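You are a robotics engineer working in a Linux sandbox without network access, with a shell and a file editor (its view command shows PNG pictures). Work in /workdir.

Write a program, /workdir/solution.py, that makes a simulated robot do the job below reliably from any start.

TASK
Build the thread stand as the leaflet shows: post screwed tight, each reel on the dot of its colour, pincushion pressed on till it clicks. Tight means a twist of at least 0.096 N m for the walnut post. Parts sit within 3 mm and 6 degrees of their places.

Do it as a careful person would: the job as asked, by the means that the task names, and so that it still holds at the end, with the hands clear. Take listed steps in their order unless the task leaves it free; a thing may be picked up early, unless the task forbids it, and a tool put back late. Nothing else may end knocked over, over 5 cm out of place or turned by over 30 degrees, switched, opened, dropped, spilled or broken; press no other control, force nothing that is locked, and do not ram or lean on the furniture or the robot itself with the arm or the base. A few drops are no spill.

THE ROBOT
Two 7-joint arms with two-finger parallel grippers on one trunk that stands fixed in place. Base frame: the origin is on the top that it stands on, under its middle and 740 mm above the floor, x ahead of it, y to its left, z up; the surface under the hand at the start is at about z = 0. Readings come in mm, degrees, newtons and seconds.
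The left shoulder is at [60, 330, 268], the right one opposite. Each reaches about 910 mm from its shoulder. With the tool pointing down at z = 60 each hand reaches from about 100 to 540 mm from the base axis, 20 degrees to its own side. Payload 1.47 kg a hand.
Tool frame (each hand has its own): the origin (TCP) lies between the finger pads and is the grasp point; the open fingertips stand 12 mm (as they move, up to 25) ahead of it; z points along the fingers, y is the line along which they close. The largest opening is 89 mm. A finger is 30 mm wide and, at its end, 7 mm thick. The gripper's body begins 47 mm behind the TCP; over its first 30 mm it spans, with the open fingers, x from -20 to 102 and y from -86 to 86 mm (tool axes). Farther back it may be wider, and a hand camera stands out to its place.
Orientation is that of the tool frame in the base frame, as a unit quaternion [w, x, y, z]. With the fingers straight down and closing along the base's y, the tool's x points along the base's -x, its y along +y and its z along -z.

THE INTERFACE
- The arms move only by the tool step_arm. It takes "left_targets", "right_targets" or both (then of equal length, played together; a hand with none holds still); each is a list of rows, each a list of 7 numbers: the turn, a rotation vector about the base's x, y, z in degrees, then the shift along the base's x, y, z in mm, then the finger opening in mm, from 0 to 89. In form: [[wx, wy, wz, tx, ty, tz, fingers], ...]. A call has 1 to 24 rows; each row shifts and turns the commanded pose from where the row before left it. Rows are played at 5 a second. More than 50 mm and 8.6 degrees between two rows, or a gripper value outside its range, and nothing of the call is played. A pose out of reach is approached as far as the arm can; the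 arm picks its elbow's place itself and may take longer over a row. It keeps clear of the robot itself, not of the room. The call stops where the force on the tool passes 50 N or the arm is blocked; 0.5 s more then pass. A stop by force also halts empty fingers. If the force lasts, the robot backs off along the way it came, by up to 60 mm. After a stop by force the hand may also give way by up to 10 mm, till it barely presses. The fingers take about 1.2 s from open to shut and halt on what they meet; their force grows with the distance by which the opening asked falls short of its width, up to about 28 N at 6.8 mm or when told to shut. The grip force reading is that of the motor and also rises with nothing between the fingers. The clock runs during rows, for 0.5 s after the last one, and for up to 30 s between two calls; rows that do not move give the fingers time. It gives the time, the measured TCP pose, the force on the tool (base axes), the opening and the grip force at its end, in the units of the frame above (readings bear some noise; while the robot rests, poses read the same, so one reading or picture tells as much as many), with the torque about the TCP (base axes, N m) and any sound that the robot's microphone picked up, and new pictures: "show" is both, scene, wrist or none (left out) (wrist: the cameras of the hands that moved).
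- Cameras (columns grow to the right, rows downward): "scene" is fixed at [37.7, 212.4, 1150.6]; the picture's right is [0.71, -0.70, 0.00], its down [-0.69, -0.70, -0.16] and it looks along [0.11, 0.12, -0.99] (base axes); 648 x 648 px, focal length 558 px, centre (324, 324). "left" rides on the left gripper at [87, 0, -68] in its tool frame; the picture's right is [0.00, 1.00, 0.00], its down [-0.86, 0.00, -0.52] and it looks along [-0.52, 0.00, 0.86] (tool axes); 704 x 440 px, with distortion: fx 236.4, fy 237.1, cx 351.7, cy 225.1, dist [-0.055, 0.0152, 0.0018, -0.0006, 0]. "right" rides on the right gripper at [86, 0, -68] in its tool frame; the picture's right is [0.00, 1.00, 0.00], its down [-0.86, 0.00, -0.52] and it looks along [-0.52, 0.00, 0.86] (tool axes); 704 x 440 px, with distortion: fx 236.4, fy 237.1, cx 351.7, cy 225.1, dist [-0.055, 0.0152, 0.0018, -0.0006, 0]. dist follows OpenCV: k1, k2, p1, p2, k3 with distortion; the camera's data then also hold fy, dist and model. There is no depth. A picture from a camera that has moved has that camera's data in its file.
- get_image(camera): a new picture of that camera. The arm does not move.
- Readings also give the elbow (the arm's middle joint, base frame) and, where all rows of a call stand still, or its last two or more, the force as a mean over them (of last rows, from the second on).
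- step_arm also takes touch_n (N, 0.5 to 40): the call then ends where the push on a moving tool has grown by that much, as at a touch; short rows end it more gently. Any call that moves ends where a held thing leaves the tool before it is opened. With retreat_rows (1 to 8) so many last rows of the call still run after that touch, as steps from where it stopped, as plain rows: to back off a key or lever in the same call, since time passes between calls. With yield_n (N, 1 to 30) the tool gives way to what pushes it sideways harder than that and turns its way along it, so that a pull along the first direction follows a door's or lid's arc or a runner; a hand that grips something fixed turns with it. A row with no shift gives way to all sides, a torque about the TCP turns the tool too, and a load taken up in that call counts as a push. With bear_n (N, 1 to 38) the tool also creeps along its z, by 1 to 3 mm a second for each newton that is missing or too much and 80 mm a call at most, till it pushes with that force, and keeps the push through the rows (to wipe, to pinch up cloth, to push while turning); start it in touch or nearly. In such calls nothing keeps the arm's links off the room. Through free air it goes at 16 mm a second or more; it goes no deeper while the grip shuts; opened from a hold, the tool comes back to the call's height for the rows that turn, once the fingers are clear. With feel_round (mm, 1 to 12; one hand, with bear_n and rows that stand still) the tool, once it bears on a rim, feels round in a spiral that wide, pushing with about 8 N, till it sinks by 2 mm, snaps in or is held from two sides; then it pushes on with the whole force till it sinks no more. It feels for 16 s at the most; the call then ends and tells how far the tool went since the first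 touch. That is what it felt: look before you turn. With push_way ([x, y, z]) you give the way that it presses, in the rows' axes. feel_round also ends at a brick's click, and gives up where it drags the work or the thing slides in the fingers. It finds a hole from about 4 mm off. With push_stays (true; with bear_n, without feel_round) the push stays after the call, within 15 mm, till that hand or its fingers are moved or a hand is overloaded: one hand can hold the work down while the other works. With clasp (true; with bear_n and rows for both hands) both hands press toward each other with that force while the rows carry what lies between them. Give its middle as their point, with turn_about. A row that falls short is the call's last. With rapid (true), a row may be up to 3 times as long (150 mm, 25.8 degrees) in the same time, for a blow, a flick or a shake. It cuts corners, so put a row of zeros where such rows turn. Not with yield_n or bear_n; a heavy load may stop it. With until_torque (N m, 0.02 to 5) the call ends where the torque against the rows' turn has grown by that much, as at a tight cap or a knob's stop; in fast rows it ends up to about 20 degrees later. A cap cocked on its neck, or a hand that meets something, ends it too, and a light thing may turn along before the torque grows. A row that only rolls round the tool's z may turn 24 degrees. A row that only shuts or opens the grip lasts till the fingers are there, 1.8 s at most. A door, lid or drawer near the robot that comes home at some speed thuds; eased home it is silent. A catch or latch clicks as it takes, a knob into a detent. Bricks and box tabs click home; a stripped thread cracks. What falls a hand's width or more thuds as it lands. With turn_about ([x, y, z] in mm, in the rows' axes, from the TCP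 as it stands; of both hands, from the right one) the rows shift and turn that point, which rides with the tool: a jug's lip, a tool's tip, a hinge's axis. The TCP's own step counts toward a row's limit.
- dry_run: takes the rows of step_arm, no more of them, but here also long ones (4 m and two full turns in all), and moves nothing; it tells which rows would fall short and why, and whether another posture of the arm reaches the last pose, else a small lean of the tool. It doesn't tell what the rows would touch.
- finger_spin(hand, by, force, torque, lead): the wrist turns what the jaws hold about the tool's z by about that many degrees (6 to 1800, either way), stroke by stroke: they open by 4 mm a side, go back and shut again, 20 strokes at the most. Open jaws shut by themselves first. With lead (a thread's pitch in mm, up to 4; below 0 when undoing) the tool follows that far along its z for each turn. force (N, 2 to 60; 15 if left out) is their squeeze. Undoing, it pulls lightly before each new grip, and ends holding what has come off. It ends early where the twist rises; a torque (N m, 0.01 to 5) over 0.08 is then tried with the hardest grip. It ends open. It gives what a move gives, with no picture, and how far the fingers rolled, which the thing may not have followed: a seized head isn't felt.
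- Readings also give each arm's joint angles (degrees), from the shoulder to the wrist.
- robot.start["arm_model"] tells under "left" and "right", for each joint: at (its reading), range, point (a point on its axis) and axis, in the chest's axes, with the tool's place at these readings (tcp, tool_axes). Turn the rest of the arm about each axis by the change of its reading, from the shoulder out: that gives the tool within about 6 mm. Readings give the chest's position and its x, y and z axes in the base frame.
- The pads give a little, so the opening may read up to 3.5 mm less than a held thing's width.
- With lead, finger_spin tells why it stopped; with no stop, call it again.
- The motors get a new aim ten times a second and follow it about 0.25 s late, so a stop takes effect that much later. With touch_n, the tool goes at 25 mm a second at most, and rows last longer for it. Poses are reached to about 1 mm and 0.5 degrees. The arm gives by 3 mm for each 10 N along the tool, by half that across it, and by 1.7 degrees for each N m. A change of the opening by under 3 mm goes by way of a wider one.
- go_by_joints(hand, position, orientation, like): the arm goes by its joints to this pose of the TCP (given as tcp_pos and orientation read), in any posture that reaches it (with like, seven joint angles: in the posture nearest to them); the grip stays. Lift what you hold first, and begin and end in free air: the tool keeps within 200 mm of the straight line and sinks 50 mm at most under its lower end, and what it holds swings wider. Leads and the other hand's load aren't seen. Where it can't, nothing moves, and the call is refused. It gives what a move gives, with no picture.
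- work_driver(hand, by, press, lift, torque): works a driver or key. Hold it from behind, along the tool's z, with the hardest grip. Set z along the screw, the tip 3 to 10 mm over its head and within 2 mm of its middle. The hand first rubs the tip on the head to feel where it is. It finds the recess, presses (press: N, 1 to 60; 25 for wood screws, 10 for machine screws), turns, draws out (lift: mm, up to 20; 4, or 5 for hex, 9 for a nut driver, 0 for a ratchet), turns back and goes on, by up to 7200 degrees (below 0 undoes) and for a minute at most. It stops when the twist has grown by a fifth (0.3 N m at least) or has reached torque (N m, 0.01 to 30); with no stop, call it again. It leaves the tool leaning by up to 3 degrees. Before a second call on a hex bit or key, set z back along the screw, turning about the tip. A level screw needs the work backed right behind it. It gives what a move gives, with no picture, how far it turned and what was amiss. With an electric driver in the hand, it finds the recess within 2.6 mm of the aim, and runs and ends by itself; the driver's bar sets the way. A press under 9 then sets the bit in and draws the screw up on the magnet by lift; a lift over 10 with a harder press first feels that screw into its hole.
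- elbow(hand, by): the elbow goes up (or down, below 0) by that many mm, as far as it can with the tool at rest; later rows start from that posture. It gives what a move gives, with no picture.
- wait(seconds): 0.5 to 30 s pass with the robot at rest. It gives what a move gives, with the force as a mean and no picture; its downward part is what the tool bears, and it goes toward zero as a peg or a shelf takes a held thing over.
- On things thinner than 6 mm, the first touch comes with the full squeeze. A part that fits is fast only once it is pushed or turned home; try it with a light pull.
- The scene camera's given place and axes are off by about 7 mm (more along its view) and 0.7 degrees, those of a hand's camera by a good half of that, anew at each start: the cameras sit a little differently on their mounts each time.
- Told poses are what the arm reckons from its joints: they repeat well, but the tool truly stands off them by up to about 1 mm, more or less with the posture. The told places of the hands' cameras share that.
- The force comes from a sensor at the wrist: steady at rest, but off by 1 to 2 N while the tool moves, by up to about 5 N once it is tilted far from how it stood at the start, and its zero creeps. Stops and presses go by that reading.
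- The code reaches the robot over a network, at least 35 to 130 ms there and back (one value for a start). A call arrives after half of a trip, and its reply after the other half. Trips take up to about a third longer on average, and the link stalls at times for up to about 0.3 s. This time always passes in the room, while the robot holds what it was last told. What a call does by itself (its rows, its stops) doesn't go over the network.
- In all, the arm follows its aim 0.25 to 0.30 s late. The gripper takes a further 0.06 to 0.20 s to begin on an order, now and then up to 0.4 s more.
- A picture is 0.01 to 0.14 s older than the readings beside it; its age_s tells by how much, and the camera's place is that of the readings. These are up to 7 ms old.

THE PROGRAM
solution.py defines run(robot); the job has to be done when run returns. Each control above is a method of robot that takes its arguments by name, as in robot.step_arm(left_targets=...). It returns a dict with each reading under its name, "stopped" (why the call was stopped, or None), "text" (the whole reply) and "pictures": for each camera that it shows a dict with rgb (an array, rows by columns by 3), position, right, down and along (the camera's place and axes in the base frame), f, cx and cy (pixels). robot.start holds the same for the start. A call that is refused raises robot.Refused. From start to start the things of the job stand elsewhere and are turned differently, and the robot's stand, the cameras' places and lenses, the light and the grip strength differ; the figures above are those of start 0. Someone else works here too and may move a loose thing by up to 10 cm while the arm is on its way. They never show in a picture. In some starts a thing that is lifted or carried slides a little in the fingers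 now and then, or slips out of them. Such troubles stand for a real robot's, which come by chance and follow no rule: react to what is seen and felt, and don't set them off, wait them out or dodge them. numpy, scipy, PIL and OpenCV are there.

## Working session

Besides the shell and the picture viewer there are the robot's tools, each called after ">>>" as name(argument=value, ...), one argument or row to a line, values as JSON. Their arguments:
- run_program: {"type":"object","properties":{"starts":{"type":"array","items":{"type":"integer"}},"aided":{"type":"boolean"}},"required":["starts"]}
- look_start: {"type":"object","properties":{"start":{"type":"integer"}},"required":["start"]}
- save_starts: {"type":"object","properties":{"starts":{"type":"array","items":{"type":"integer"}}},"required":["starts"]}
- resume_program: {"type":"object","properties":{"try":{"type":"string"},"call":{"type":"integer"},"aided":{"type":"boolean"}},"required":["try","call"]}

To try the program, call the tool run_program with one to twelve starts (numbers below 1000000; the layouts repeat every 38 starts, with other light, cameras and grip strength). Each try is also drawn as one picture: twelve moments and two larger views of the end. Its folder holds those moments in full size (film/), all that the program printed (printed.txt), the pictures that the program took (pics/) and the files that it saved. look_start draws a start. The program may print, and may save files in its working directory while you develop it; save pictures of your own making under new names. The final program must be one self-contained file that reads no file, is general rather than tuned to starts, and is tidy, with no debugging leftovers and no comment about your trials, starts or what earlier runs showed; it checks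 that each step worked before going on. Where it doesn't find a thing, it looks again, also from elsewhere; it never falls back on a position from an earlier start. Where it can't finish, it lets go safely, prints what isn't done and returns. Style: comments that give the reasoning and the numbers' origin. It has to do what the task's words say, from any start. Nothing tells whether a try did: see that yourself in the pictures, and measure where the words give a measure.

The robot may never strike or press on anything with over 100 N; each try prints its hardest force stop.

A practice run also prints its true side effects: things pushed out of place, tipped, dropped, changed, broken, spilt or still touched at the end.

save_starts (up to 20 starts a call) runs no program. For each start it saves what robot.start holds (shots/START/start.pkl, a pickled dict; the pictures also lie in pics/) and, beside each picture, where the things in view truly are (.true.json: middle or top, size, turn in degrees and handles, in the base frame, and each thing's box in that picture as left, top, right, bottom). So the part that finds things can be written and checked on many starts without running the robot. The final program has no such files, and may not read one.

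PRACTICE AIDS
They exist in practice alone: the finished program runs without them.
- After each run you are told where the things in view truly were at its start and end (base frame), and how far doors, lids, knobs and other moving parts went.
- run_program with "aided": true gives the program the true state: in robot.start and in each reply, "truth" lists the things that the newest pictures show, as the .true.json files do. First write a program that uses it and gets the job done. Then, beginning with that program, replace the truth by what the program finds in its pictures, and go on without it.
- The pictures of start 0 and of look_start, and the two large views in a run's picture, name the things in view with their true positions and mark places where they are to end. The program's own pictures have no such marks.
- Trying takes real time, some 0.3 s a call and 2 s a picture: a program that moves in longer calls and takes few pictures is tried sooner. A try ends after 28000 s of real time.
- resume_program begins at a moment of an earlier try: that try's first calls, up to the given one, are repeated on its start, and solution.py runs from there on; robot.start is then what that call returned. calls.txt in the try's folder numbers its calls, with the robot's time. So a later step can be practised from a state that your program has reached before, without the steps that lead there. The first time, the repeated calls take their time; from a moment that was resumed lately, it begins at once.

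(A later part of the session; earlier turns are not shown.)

```bash
cd /workdir; cat src/b_shapes.py src/c_view.py; cat dev/h.py dev/wrap.py dev/sum.py build.sh
```

```text
# ---------------------------------------------------------------- the parts and the hand

class Lathe:
    """A turned solid. Its profile runs from the bottom up as (radius, height) pairs; a third
    entry marks a ring where the surface or its colour breaks, so that it always shows."""

    def __init__(self, profile, at=(0.0, 0.0)):
        self.r, self.z = np.array([q[:2] for q in profile], float).T
        self.marked = [len(q) > 2 for q in profile]
        self.at = np.array([*at, 0.0])

    def cones(self, inset):
        """Its solid stretches, shrunk by `inset`: rows of x, y, bottom, top, radius at the bottom, slope."""
        return [(*self.at[:2], z0 + inset, z1 - inset, r0 + (r1 - r0) * inset / (z1 - z0) - inset, (r1 - r0) / (z1 - z0))
                for r0, r1, z0, z1 in zip(self.r, self.r[1:], self.z, self.z[1:]) if z1 - z0 > 3 * inset]

    def outline(self, eye, spacing):
        """Points and directions of the rings and flanks that show as edges from `eye`."""
        eye = eye - self.at
        reach, toward = np.hypot(eye[0], eye[1]), np.arctan2(eye[1], eye[0])
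        r, z = np.r_[0, self.r, 0], np.r_[self.z[0], self.z, self.z[-1]]
        dr, dz = np.diff(r), np.diff(z)
        points, ways = [], []
        for k in range(1, len(r) - 1):
            count = max(10, int(2 * np.pi * r[k] / spacing))
            phi = (np.arange(count) + 0.5) * 2 * np.pi / count
            below, above = [(reach * np.cos(phi) - r[k]) * dz[j] > (eye[2] - z[k]) * dr[j] for j in (k - 1, k)]
            phi = toward + phi[(below | above) if self.marked[k - 1] else (below ^ above)]
            points.append(np.c_[r[k] * np.cos(phi), r[k] * np.sin(phi), 0 * phi + z[k]])
            ways.append(np.c_[-np.sin(phi), np.cos(phi), 0 * phi])
            if dz[k] < 1.5:
                continue
            graze = (r[k] + dr[k] / dz[k] * (eye[2] - z[k])) / max(reach, 1e-6)
            if abs(graze) < 0.97:
                count = max(1, int(dz[k] * np.hypot(reach, 1) / np.linalg.norm(eye) / spacing + 0.5))
                share = (np.arange(count)[:, None] + 0.5) / count
                for phi in toward + np.arccos(graze) * np.array([-1, 1]):
                    out = np.array([np.cos(phi), np.sin(phi), 0])
                    points.append(r[k] * out + z[k] * UP + share * (dr[k] * out + dz[k] * UP))
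                    ways.append(np.tile(unit(dr[k] * out + dz[k] * UP), (count, 1)))
        return np.vstack(points) + self.at, np.vstack(ways)

    def skin(self, spacing):
        """Points all over its sides and its top."""
        heights = np.unique(np.r_[self.z, np.arange(self.z[0], self.z[-1], 1.5 * spacing)])
        rings = [(np.interp(z, self.z, self.r), z) for z in heights]
        rings += [(r, self.z[-1]) for r in np.arange(0.1, self.r[-1], 2 * spacing)]
        return self.at + np.array([r * heading(a) + z * UP for r, z in rings
                                   for a in np.linspace(0, 360, int(2 * np.pi * r / spacing) + 5)[1:]])


class Bore:
    """The mouth of a hole in a flat face; `facing` is +1 on a top and -1 on an underside."""

    def __init__(self, radius, z, facing):
        self.radius, self.z, self.facing = radius, z, facing

    def outline(self, eye, spacing):
        count = max(14, int(2 * np.pi * self.radius / spacing)) if (eye[2] - self.z) * self.facing > 15 else 0
        phi = np.arange(count) * 2 * np.pi / max(count, 1)
        return (np.c_[self.radius * np.cos(phi), self.radius * np.sin(phi), 0 * phi + self.z],
                np.c_[-np.sin(phi), np.cos(phi), 0 * phi])


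class Shape:
    """A part's form. Its origin is the middle of its underside, and its z is its axis."""

    def __init__(self, solids, bores=()):
        self.solids, self.bores = solids, list(bores)
        self.skin = np.vstack([solid.skin(6) for solid in solids])
        self.cones = np.array([cone for solid in solids for cone in solid.cones(0.25)]).T
        self.height = max(solid.z[-1] for solid in solids)
        self.radius = max(solid.r.max() for solid in solids)

    def middle(self, pose):
        return pose.outward([0, 0, self.height / 2])

    def bottom(self, pose):
        return pose.p[2] + (self.skin @ pose.R[2]).min()

    def resting(self, at, level, axes):
        """The pose with these axes in which its middle is over `at` and it rests on the level."""
        pose = Pose(np.r_[at[:2], 0] - axes[:, 2] * self.height / 2, axes)
        return pose.raised(level - self.bottom(pose))

    def contains(self, points):
        x, y, bottom, top, radius, slope = self.cones
        px, py, pz = points.T[..., None]
        return ((pz > bottom) & (pz < top) & (np.hypot(px - x, py - y) < radius + slope * (pz - bottom))).any(axis=1)

    def covers(self, points, eye):
        """Which of the points this shape hides from the eye (all in the shape's frame)."""
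        x, y, bottom, top, radius, slope = self.cones
        (px, py, pz), (wx, wy, wz) = points.T[..., None], (eye - points + 1e-6).T[..., None]
        first, last = np.sort([(bottom - pz) / wz, (top - pz) / wz], axis=0).clip(0, 1)
        # Along the line of sight, the squared distance from the axis less the squared radius is a parabola.
        px, py, radius, growth = px - x, py - y, radius + slope * (pz - bottom), slope * wz
        a, b, c = wx ** 2 + wy ** 2 - growth ** 2, px * wx + py * wy - radius * growth, px ** 2 + py ** 2 - radius ** 2
        at = np.array([first, last, np.clip(-b / np.maximum(a, 1e-6), first, last)])
        return ((first < last) & (((a * at + 2 * b) * at + c).min(axis=0) < 0)).any(axis=1)

    def outline(self, eye, spacing):
        points, ways = map(np.vstack, zip(*[q.outline(eye, spacing) for q in self.solids + self.bores]))
        shown = ~self.covers(points, eye)
        return points[shown], ways[shown]


# The parts' sizes in mm, as the hands' cameras measure them.
EDGE = "edge"
FOOT_TOP, BOSS_TOP, STUD_TOP, PEG_CIRCLE, PEG_TOP, DOT_RADIUS = 16.0, 21.5, 33.0, 48.2, 64.8, 20.75
SHOULDER, SPIGOT_TOP = 75.0, 112.0          # of the post, from its bottom
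STUB_CIRCLE, TIER_TOP, STUB_TOP = 41.2, 7.0, 21.3
# The dots' bearings in the foot's frame, whose x runs from blue to green as in the leaflet's
# view from above. The thimbles stand on that x too.
DOTS = {"green": 45.0, "blue": 135.0, "red": 225.0, "yellow": 315.0}
PEGS = {colour: PEG_CIRCLE * heading(angle) for colour, angle in DOTS.items()}
STUBS = [STUB_CIRCLE * heading(0), STUB_CIRCLE * heading(180)]

FOOT = Shape([Lathe([(76, 0), (76, 11.4), (72.6, FOOT_TOP, EDGE)]),
              Lathe([(12.8, FOOT_TOP), (12.8, BOSS_TOP, EDGE)]), Lathe([(3.6, BOSS_TOP), (3.6, STUD_TOP)])]
             + [Lathe([(DOT_RADIUS, FOOT_TOP), (DOT_RADIUS, FOOT_TOP + 0.2, EDGE)], at[:2]) for at in PEGS.values()]
             + [Lathe([(2.6, FOOT_TOP), (2.6, PEG_TOP)], at[:2]) for at in PEGS.values()])
POST = Shape([Lathe([(11.9, 0), (11.9, 13, EDGE), (9.9, 13.1, EDGE), (8.3, 58.5), (11.4, 72), (11.4, SHOULDER, EDGE),
                     (4.8, SHOULDER + 0.1), (4.8, SPIGOT_TOP, EDGE)])])
REEL = Shape([Lathe([(16.1, 0), (16.1, 4, EDGE), (14.5, 4.1, EDGE), (14.5, 37.9, EDGE), (16.1, 38, EDGE), (16.1, 42, EDGE)])],
             [Bore(3.2, 42, 1), Bore(3.2, 0, -1)])
TIER = Shape([Lathe([(56.3, 0), (56.3, TIER_TOP, EDGE)]), Lathe([(12, TIER_TOP, EDGE), (12, 25, EDGE)])]
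             + [Lathe([(5.8, TIER_TOP, EDGE), (5.8, STUB_TOP - 2), (4.3, STUB_TOP)], at[:2]) for at in STUBS],
             [Bore(5.2, 25, 1)])
THIMBLE = Shape([Lathe([(9.5, 0), (9.5, 3.3), (8.7, 3.9, EDGE), (7.4, 18.5), (5.9, 21.5, EDGE)])], [Bore(6.8, 0, -1)])
CUSHION = Shape([Lathe([(11.8, 0), (11.8, 14), (13.5, 14.1), (19.9, 20), (22.2, 26), (22.3, 32), (20.1, 38), (15.6, 42),
                        (8.5, 44)])])


def fingertip(opening):
    """The fingers swing on links of 55 mm, which takes their tips from 12 to 25 mm ahead of the TCP."""
    return np.sqrt(55 ** 2 - (opening / 2 - 9) ** 2) - 30


@functools.lru_cache
def hand_boxes(opening):
    """The hand as boxes (low corner, high corner) in the tool's frame: the fingers with their
    links, the body, and last the camera on its bracket."""
    half, tip = opening / 2, fingertip(opening)
    finger = [((-15, half, tip - 22), (15, half + 7.5, tip)),
              ((-15, half, tip - 48), (15, half + 14, tip - 22)),
              ((-17, half + 4, tip - 68), (17, half + 30, tip - 42)),
              ((-21, 0, -77), (21, 0.65 * half + 57, -47))]
    mirrored = [((lo[0], -hi[1], lo[2]), (hi[0], -lo[1], hi[2])) for lo, hi in finger]
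    body = [((-38, -55, -150), (38, 55, -77)), ((-46, -46, -290), (46, 46, -150))]
    camera = [((20, -22, -135), (103, 22, -47))]
    return np.array(finger + mirrored + body + camera, float)


def lowest_corner(tool, boxes):
    return tool.p[2] + (boxes * tool.R[2]).min(axis=1).sum(axis=1).min()


def hand_bottom(tool, opening):
    return lowest_corner(tool, hand_boxes(opening))


# ---------------------------------------------------------------- pictures

def sample(image, pixels):
    """The image's values at these (column, row) places, interpolated; 0 outside."""
    flat = np.asarray(pixels, np.float32).reshape(-1, 2)
    padded = np.pad(flat, ((0, -len(flat) % 1024 + 1024), (0, 0))).reshape(-1, 1024, 2)
    values = cv2.remap(image, padded, None, cv2.INTER_LINEAR).reshape(-1, *image.shape[2:])
    return values[:len(flat)].reshape(*np.shape(pixels)[:-1], *image.shape[2:])


class View:
    """A picture of a hand's camera, with all that is needed to measure in it."""

    def __init__(self, picture, arm):
        self.arm, self.tool, self.opening = arm, arm.pose, arm.width
        self.rgb = picture["rgb"]
        axes = np.column_stack([picture[name] for name in ("right", "down", "along")])
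        self.given = Pose(np.array(picture["position"], float), Rotation.from_matrix(axes).as_matrix())
        self.focal = np.array([picture["f"], picture.get("fy", picture["f"])])
        self.centre = np.array([picture["cx"], picture["cy"]])
        self.dist = np.array(picture.get("dist", np.zeros(5)), float)
        self.covering = []      # (shape, pose) of the known things that may hide others
        self.kept = {}

    @property
    def camera(self):
        return self.given.carrying(self.arm.lens)

    def pixels(self, local):
        """Projects points of the camera's frame; those outside its field land far off."""
        k1, k2, p1, p2, k3 = self.dist
        depth = np.maximum(local[..., 2], 1e-3)
        x, y = np.clip(local[..., 0] / depth, -2.5, 2.5), np.clip(local[..., 1] / depth, -2.5, 2.5)
        r2 = x * x + y * y
        radial = 1 + r2 * (k1 + r2 * (k2 + r2 * k3))
        bent = np.stack([x * radial + 2 * p1 * x * y + p2 * (r2 + 2 * x * x),
                         y * radial + 2 * p2 * x * y + p1 * (r2 + 2 * y * y)], axis=-1)
        return bent * self.focal + self.centre

    def project(self, points):
        return self.pixels(self.camera.inward(points))

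    def rays(self, pixels):
        """Directions, in the base frame, of the rays through these pixels."""
        matrix = np.array([[self.focal[0], 0, self.centre[0]], [0, self.focal[1], self.centre[1]], [0, 0, 1]])
        flat = cv2.undistortPoints(np.reshape(pixels, (-1, 1, 2)).astype(float), matrix, self.dist)[:, 0]
        return unit(np.c_[flat, np.ones(len(flat))] @ self.camera.R.T)

    def behind_hand(self, points, margin):
        """Which points the hand's own fingers and body hide, taken `margin` mm fatter."""
        eye = self.tool.inward(self.camera.p)
        boxes = hand_boxes(round(self.opening))[:9]
        way = self.tool.inward(points)[:, None] - eye + 1e-9
        one, other = (boxes[:, 0] - margin - eye) / way, (boxes[:, 1] + margin - eye) / way
        enters, leaves = np.minimum(one, other).max(axis=2), np.maximum(one, other).min(axis=2)
        return ((enters < leaves) & (enters > 0) & (enters < 1)).any(axis=1)

    def behind_pillars(self, points):
        """Which points the arms' columns or the mast hide, or are inside them."""
        way = (self.camera.p - points)[..., :2]
        hidden = False
        for pillar in self.arm.pillars:
            offset = pillar.at[:2] - points[..., :2]
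            share = ((offset * way).sum(axis=-1) / ((way ** 2).sum(axis=-1) + 1e-6)).clip(0, 1)
            hidden |= np.linalg.norm(offset - share[..., None] * way, axis=-1) < pillar.r[0] - 8
        return hidden

    def inside(self, pixels, border=4):
        size = np.array(self.rgb.shape[1::-1])
        return ((pixels > border) & (pixels < size - 1 - border)).all(axis=-1)

    def remember(self, key, make):
        if key not in self.kept:
            self.kept[key] = make()

    @property
    def clear(self):
        """1 where the picture shows the room and not the hand."""
        def make():
            rows, columns = np.mgrid[2:self.rgb.shape[0]:4, 2:self.rgb.shape[1]:4]
            far = self.camera.p + 400 * self.rays(np.stack([columns, rows], axis=-1))
            hidden = self.behind_hand(far, 2.5).reshape(rows.shape)
            return cv2.resize((~hidden).astype(np.uint8), self.rgb.shape[1::-1], interpolation=cv2.INTER_NEAREST)
        return self.remember("clear", make)

    def shows(self, points):
        pixels = self.project(points)
        return self.inside(pixels) & (sample(self.clear, pixels) > 0) & ~self.behind_pillars(points)

    @property
    def tones(self):
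        """Lightness, redness and blueness as logarithms of ratios, so that exposure and colour
        cast only add a constant; the table's own tone is taken off, which removes that."""
        def make():
            red, green, blue = np.moveaxis(np.log(self.rgb.astype(np.float32) + 12), -1, 0)
            tones = np.dstack([(red + green + blue) / 3, red - green, blue - (red + green) / 2])
            some = cv2.resize(tones, None, fx=0.125, fy=0.125, interpolation=cv2.INTER_AREA).reshape(-1, 3)
            # Under any light the table is the commonest bright thing of a yellowish hue.
            wood = some[(some[:, 2] < -0.15) & (some[:, 1] < -0.6 * some[:, 2]) & (some[:, 1] > -0.05)
                        & (some[:, 0] > np.log(70))]
            return tones - np.median(wood if len(wood) > 50 else some, axis=0)
        return self.remember("tones", make)

    @property
    def texture(self):
        """How full of edges each neighbourhood is, and how many of them run across the others:
        the latter is high on small things and nil on wood grain and straight rims."""
        def make():
            tones = cv2.GaussianBlur(self.tones * np.float32([1, 2.5, 2]), (0, 0), 1)
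            gx, gy = cv2.Scharr(tones, -1, 1, 0) / 32, cv2.Scharr(tones, -1, 0, 1) / 32
            squared = gx * gx + gy * gy
            xx, yy, xy = (cv2.GaussianBlur((a * b).sum(-1) / (squared.sum(-1) + 0.04 ** 2), (0, 0), 4)
                          for a, b in ((gx, gx), (gy, gy), (gx, gy)))
            edges = cv2.GaussianBlur(squared[..., 0] / (squared[..., 0] + 0.06 ** 2), (0, 0), 5)
            return np.dstack([edges, xx + yy - np.hypot(xx - yy, 2 * xy)])
        return self.remember("texture", make)

    def grain(self, level):
        """How the edges run, at 1 / 2**level of the size: twice the gradient's angle as a vector
        whose length goes to 1 on a clear edge of any contrast."""
        def make():
            tones = self.tones * np.float32([1, 2.5, 2])
            for _ in range(level):
                tones = cv2.pyrDown(tones)
            gx, gy = cv2.Scharr(tones, -1, 1, 0) / 32, cv2.Scharr(tones, -1, 0, 1) / 32
            xx, yy, xy = (gx * gx).sum(-1), (gy * gy).sum(-1), (gx * gy).sum(-1)
            field = np.dstack([xx - yy, 2 * xy]) / (xx + yy + 0.05 ** 2)[..., None]
            return cv2.GaussianBlur(field, (0, 0), 0.6)
        return self.remember(("grain", level), make)

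    def trace(self, shape, seen, spacing=3.0):
        """The shape's edges that show, when it has the pose `seen` in the camera's frame: their
        points in the shape's frame, their pixels and their normals. Spacing is in pixels."""
        distance = np.linalg.norm(seen.outward([0, 0, shape.height / 2]))
        points, ways = shape.outline(seen.inverse().p, spacing * distance / self.focal[0])
        local = seen.outward(points)
        pixels = self.pixels(local)
        world = self.camera.outward(local)
        shown = self.inside(pixels) & ~self.behind_hand(world, 1.0)
        for other, pose in self.covering:
            if spread(pose.p, self.camera.outward(seen.p)) < 130:
                shown &= ~other.covers(pose.inward(world), pose.inward(self.camera.p))
        along = unit(self.pixels(seen.outward(points + 0.2 * ways)) - pixels)
        return points[shown], pixels[shown], np.c_[-along[:, 1], along[:, 0]][shown]

    def edges_near(self, pixels, normals, reach):
        """For each pixel, how far along its normal the nearest clear edge lies, and its weight."""
        image = self.remember("colours", lambda: cv2.GaussianBlur(self.rgb.astype(np.float32), (0, 0), 0.6))
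        steps = np.arange(-reach - 1.5, reach + 1.6, 0.5)
        across = pixels[:, None] + steps[:, None] * normals[:, None]
        aside = np.c_[-normals[:, 1], normals[:, 0]][:, None]
        colours = sum(sample(image, across + k * aside) for k in (-1, 0, 1)) / 3
        change = (colours[:, 2:] - colours[:, :-2]) / (colours.mean(axis=(1, 2), keepdims=True) + 25)
        grey = change.mean(axis=2, keepdims=True)
        slope = np.sqrt(grey[..., 0] ** 2 + 4 * ((change - grey) ** 2).sum(axis=2))
        before, here, after = slope[:, :-2], slope[:, 1:-1], slope[:, 2:]
        offsets = steps[2:-2] + 0.25 * (after - before) / np.maximum(2 * here - before - after, 1e-6)
        merit = np.where((here >= before) & (here > after), here / (1 + (steps[2:-2] / reach) ** 2), 0)
        best = (np.arange(len(pixels)), merit.argmax(axis=1))
        strength = np.where(merit[best] > 0, here[best], 0)
        return np.where(strength > 0, offsets[best], 0), strength ** 2 / (strength ** 2 + 0.05 ** 2)


def fit(views, shape, seen_by, spreads, reaches=(4, 2.5, 1.5, 1.5)):
    """Moves a shape until its outline lies on the edges in the views. seen_by(x, view) is its
    pose in a view's camera frame for the unknowns x, which start at 0 and are expected within
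    `spreads`. Returns x and the share of the outline that found an edge within a pixel."""
    spreads = np.array(spreads, float)
    x, support = np.zeros(len(spreads)), 0.0
    for reach in reaches:
        marks = []
        for view in views:
            points, pixels, normals = view.trace(shape, seen_by(x, view))
            if len(points) >= 8:
                offsets, weights = view.edges_near(pixels, normals, reach)
                marks.append((view, points, pixels + offsets[:, None] * normals, normals, weights))
        if not marks:
            return x, 0.0

        def gaps(x):
            return np.concatenate([((view.pixels(seen_by(x, view).outward(points)) - found) * normals).sum(axis=1)
                                   for view, points, found, normals, _ in marks])

        weights = np.concatenate([mark[4] for mark in marks])
        for _ in range(4):
            gap = gaps(x)
            slopes = np.column_stack([(gaps(x + 0.01 * one) - gap) / 0.01 for one in np.eye(len(x))])
            # Edges are good to about half a pixel, but neighbours err together: hence the low trust.
            trust = weights / (1 + (gap / (0.35 * reach)) ** 2)
            x = x - np.linalg.solve(slopes.T @ (trust[:, None] * slopes) + np.diag(spreads ** -2),
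                                    slopes.T @ (trust * gap) + x / spreads ** 2)
        support = float(np.mean(weights * (np.abs(gaps(x)) < 1.0)))
    return x, support

import sys,pickle,glob,types,os
sys.path.insert(0,'/workdir')
src=''.join(open(f).read() for f in sorted(glob.glob('/workdir/src/*.py')))
exec(compile(src,'src','exec'),globals())
from PIL import Image
np.set_printoptions(precision=2,suppress=True,linewidth=170)
def fake_arm(side):
    a=Arm.__new__(Arm); a.side=side; a.lens=Pose(np.zeros(3),np.eye(3)); a.shoulder=np.array([60,330 if side=='left' else -330,268.]); a.load=None; a.pillars=[Lathe([(64,0),(64,330)],(60,y)) for y in(330,-330)]+[Lathe([(52,0),(52,130)])]; return a
def load(path):
    D=pickle.load(open(path,'rb')); arms={s:fake_arm(s) for s in('left','right')}; V=[]
    for v in D['views']:
        a=arms[v['side']]; a.pose=Pose(v['p'],v['R']); a.width=v['w']; w=View(v['pic'],a); w.tag=v['tag']; w.target=v.get('target'); V.append(w)
    return V,arms,D['things']
def crop(view,shape,pose,r=None,size=300,draw=True):
    seen=view.camera.inverse().carrying(pose); c=view.pixels(seen.outward([0,0,shape.height/2]))
    if r is None: r=1.25*max(shape.radius,shape.height/2)*236/seen.outward([0,0,shape.height/2])[2]+4
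    k=size/(2*r); M=np.array([[k,0,size/2-k*c[0]],[0,k,size/2-k*c[1]]])
    im=cv2.warpAffine(view.rgb,M,(size,size),flags=cv2.INTER_CUBIC)
    if draw:
        _,px,n=view.trace(shape,seen,2.0)
        for q in px@M[:,:2].T+M[:,2]: cv2.circle(im,(int(q[0]*16),int(q[1]*16)),16,(0,255,255),-1,cv2.LINE_AA,4)
    return im[::-1,::-1]
def sheet(tiles,n,path='/tmp/a.png'):
    h,w=tiles[0].shape[:2]; im=np.zeros((h*((len(tiles)+n-1)//n),w*n,3),np.uint8)
    for i,t in enumerate(tiles): im[(i//n)*h:(i//n+1)*h,(i%n)*w:(i%n+1)*w]=t
    Image.fromarray(im).save(path)
def truth_pose(t):
    return Pose(np.array([*t['centre'][:2],t['foot_top_z'][0]],float),turn([0,0,t['yaw']]))
def load2(s):
    f=f'/workdir/runs/008_start{s}/data.pkl'; L=pickle.load(open('/tmp/lens2.pkl','rb')); V,arms,things=load(f)
    for side,a in arms.items(): a.lens=Pose(*L[f,side])
    return V,arms,things,Pose(*L[f])
S8=[2,4,11,12,14,15,18,22,25,32,36,3]
def _f(x):
    if isinstance(x, np.ndarray): return "[" + " ".join(f"{v:.1f}" for v in x.ravel()) + "]"
    if isinstance(x, (float, np.floating)): return f"{x:.2f}"
    if isinstance(x, dict): return " ".join(f"{k}={_f(v)}" for k, v in x.items())
    return str(x)
QUIET=[False]
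def note(*a):
    if not QUIET[0]: print(*map(_f,a))
def desc(a,t): return f"r{a.radius(t.p):.0f} roll{wrap(t.azimuth-a.bearing(t.p)):.0f} t{t.tilt:.0f}"
def rec(run):
    """recorded views of a run and a Builder in the state of view k"""
    D=pickle.load(open(f'/workdir/runs/{run}/rec.pkl','rb')); s=int(run.split('start')[1])%38
    st=pickle.load(open(f'/workdir/shots/{s}/start.pkl','rb')); B=Builder(types.SimpleNamespace(start=st)); B.top,B.bare,B.boards,B.clutter=[q.astype(float) for q in D['chart']]
    for a,l in zip(B.arms,D['lens']): a.lens=Pose(*l)
    def at(k,state=True):
        v=D['views'][k]; a=B.arms[v['side']=='right']; a.pose=a.told=Pose(v['p'],v['R']); a.width=v['w']
        if state:
            for b in B.arms: b.load=None
            for p,(q,f) in zip(B.parts,v['parts']): p.pose=q and Pose(*q); p.fitted=f
            if v['load']: a.load=B.parts[v['load']]; a.grasp=Pose(*v['grasp'])
        w=View(dict(v['pic'],rgb=cv2.imdecode(v['pic']['rgb'],-1)),a); w.rec=v; return w
    return B,at,D
def overlay(view,items,scale=1):
    im=cv2.resize(view.rgb,None,fx=scale,fy=scale,interpolation=cv2.INTER_CUBIC)
    for shape,pose in items:
        _,px,n=view.trace(shape,view.camera.inverse().carrying(pose),4.0)
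        for q in (px+.5)*scale-.5: cv2.circle(im,(int(q[0]*16),int(q[1]*16)),14,(0,255,255),-1,cv2.LINE_AA,4)
    return im


# ---- development wrapper: log + recorded views
import pickle, time, traceback, re
_LOG = open("log.txt", "w", buffering=1); _REC = []; _ST = {"t": 0, "n": 0, "truth": {}}
def _f(x):
    if isinstance(x, np.ndarray): return "[" + " ".join(f"{v:.1f}" for v in x.ravel()) + "]"
    if isinstance(x, (float, np.floating)): return f"{x:.2f}"
    if isinstance(x, dict): return " ".join(f"{k}={_f(v)}" for k, v in x.items())
    return str(x).replace("\n", " | ")
def note(*a): print(f"{_ST['t']:.0f}s #{_ST['n']} v{len(_REC)-1}", *map(_f, a), file=_LOG)
def desc(a, t): return f"r{a.radius(t.p):.0f} th{a.bearing(t.p):.0f} roll{wrap(t.azimuth-a.bearing(t.p)):.0f} t{t.tilt:.0f}"
def tail(arm): return ' | '.join(l for l in arm.reply['text'].split('\n') if not re.match('left_|right_|chest|t:',l))[:330]
def sounds(arm): return {k: v for k, v in arm.reply.items() if "sound" in k}
class _Robot:
    def __init__(self, robot): self._r = robot; self.start = robot.start; self.Refused = robot.Refused
    def __getattr__(self, name):
        def call(**k):
            _ST["n"] += 1
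            r = getattr(self._r, name)(**k); _ST["t"] = r.get("t", _ST["t"]); _ST["last"] = r
            B = _ST.get("B")
            for a in B.arms if B and name not in ("dry_run", "get_image") else []:
                w = r[a.side + "_gripper_width"]
                if a.load and abs(w - a.width) > 1.2: note("WIDTH", a.load.name, a.width, w, np.array(r[a.side + "_tcp_pos"]), (r.get("stopped") or "")[:90])
            for l in r["text"].split("\n"):
                if "heard" in l: note("SOUND", l)
            if name == "dry_run" and "short" in r["text"]: note("dry", re.sub(r"(, \d+)+", "", r["text"])[:170])
            return r
        return call
_look = Lookout.look
def _rec(self, arm):
    v = _look(self, arm); r = _ST["last"]; pic = dict(r["pictures"][arm.side])
    pic["rgb"] = cv2.imencode(".png", pic["rgb"])[1]
    _REC.append(dict(side=arm.side, pic=pic, p=arm.pose.p, R=arm.pose.R, w=arm.width, lens=tuple(arm.lens), truth=r.get("truth"), t=_ST["t"], n=_ST["n"],
                     load=arm.load and self.parts.index(arm.load), grasp=arm.grasp and tuple(arm.grasp), joints=arm.joints,
                     parts=[(p.pose and tuple(p.pose), p.fitted) for p in self.parts]))
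    _ST["B"] = self
    return v
Lookout.look = _rec
_run = run
def run(robot):
    try: _run(_Robot(robot))
    except Exception: print(traceback.format_exc()[-700:]); note(traceback.format_exc())
    B = _ST.get("B"); note("END", B and [p.name for p in B.parts if not p.fitted], "cpu", time.process_time())
    pickle.dump(dict(views=_REC, chart=B and [q.astype(np.float32) for q in (B.top, B.bare, B.boards, B.clutter)], lens=B and [tuple(a.lens) for a in B.arms]), open("rec.pkl", "wb"))
import sys,glob,re
for d in sorted(glob.glob(f'/workdir/runs/{sys.argv[1]}_start*'),key=lambda d:int(d.split('start')[1])):
    try: L=open(d+'/log.txt').read().split('\n')
    except FileNotFoundError: print(d,'no log'); continue
    s=int(d.split('start')[1]); print('==',s,f'(L{s%38})',[l for l in L if ' END ' in l][0][:110] if any(' END ' in l for l in L) else 'no end')
    for l in L:
        if re.search(r' (SETBACK|IMPASSE|WIDTH|Traceback|straighten|stand anew|pull|touch)',l) or ('SOUND' in l and 'snap' not in l): print('   ',re.sub(r' #\d+','',l).replace('SETBACK ','! ')[:int(sys.argv[2]) if len(sys.argv)>2 else 130])
#!/bin/bash
# ./build.sh -> development build with log; ./build.sh final -> without the #DEV lines
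cd /workdir
if [ "$1" = final ]; then cat src/*.py | grep -v '#DEV$' > solution.py; else cat src/*.py dev/wrap.py "$@" > solution.py; fi
python -m py_compile solution.py && wc -l solution.py; rm -rf __pycache__
```

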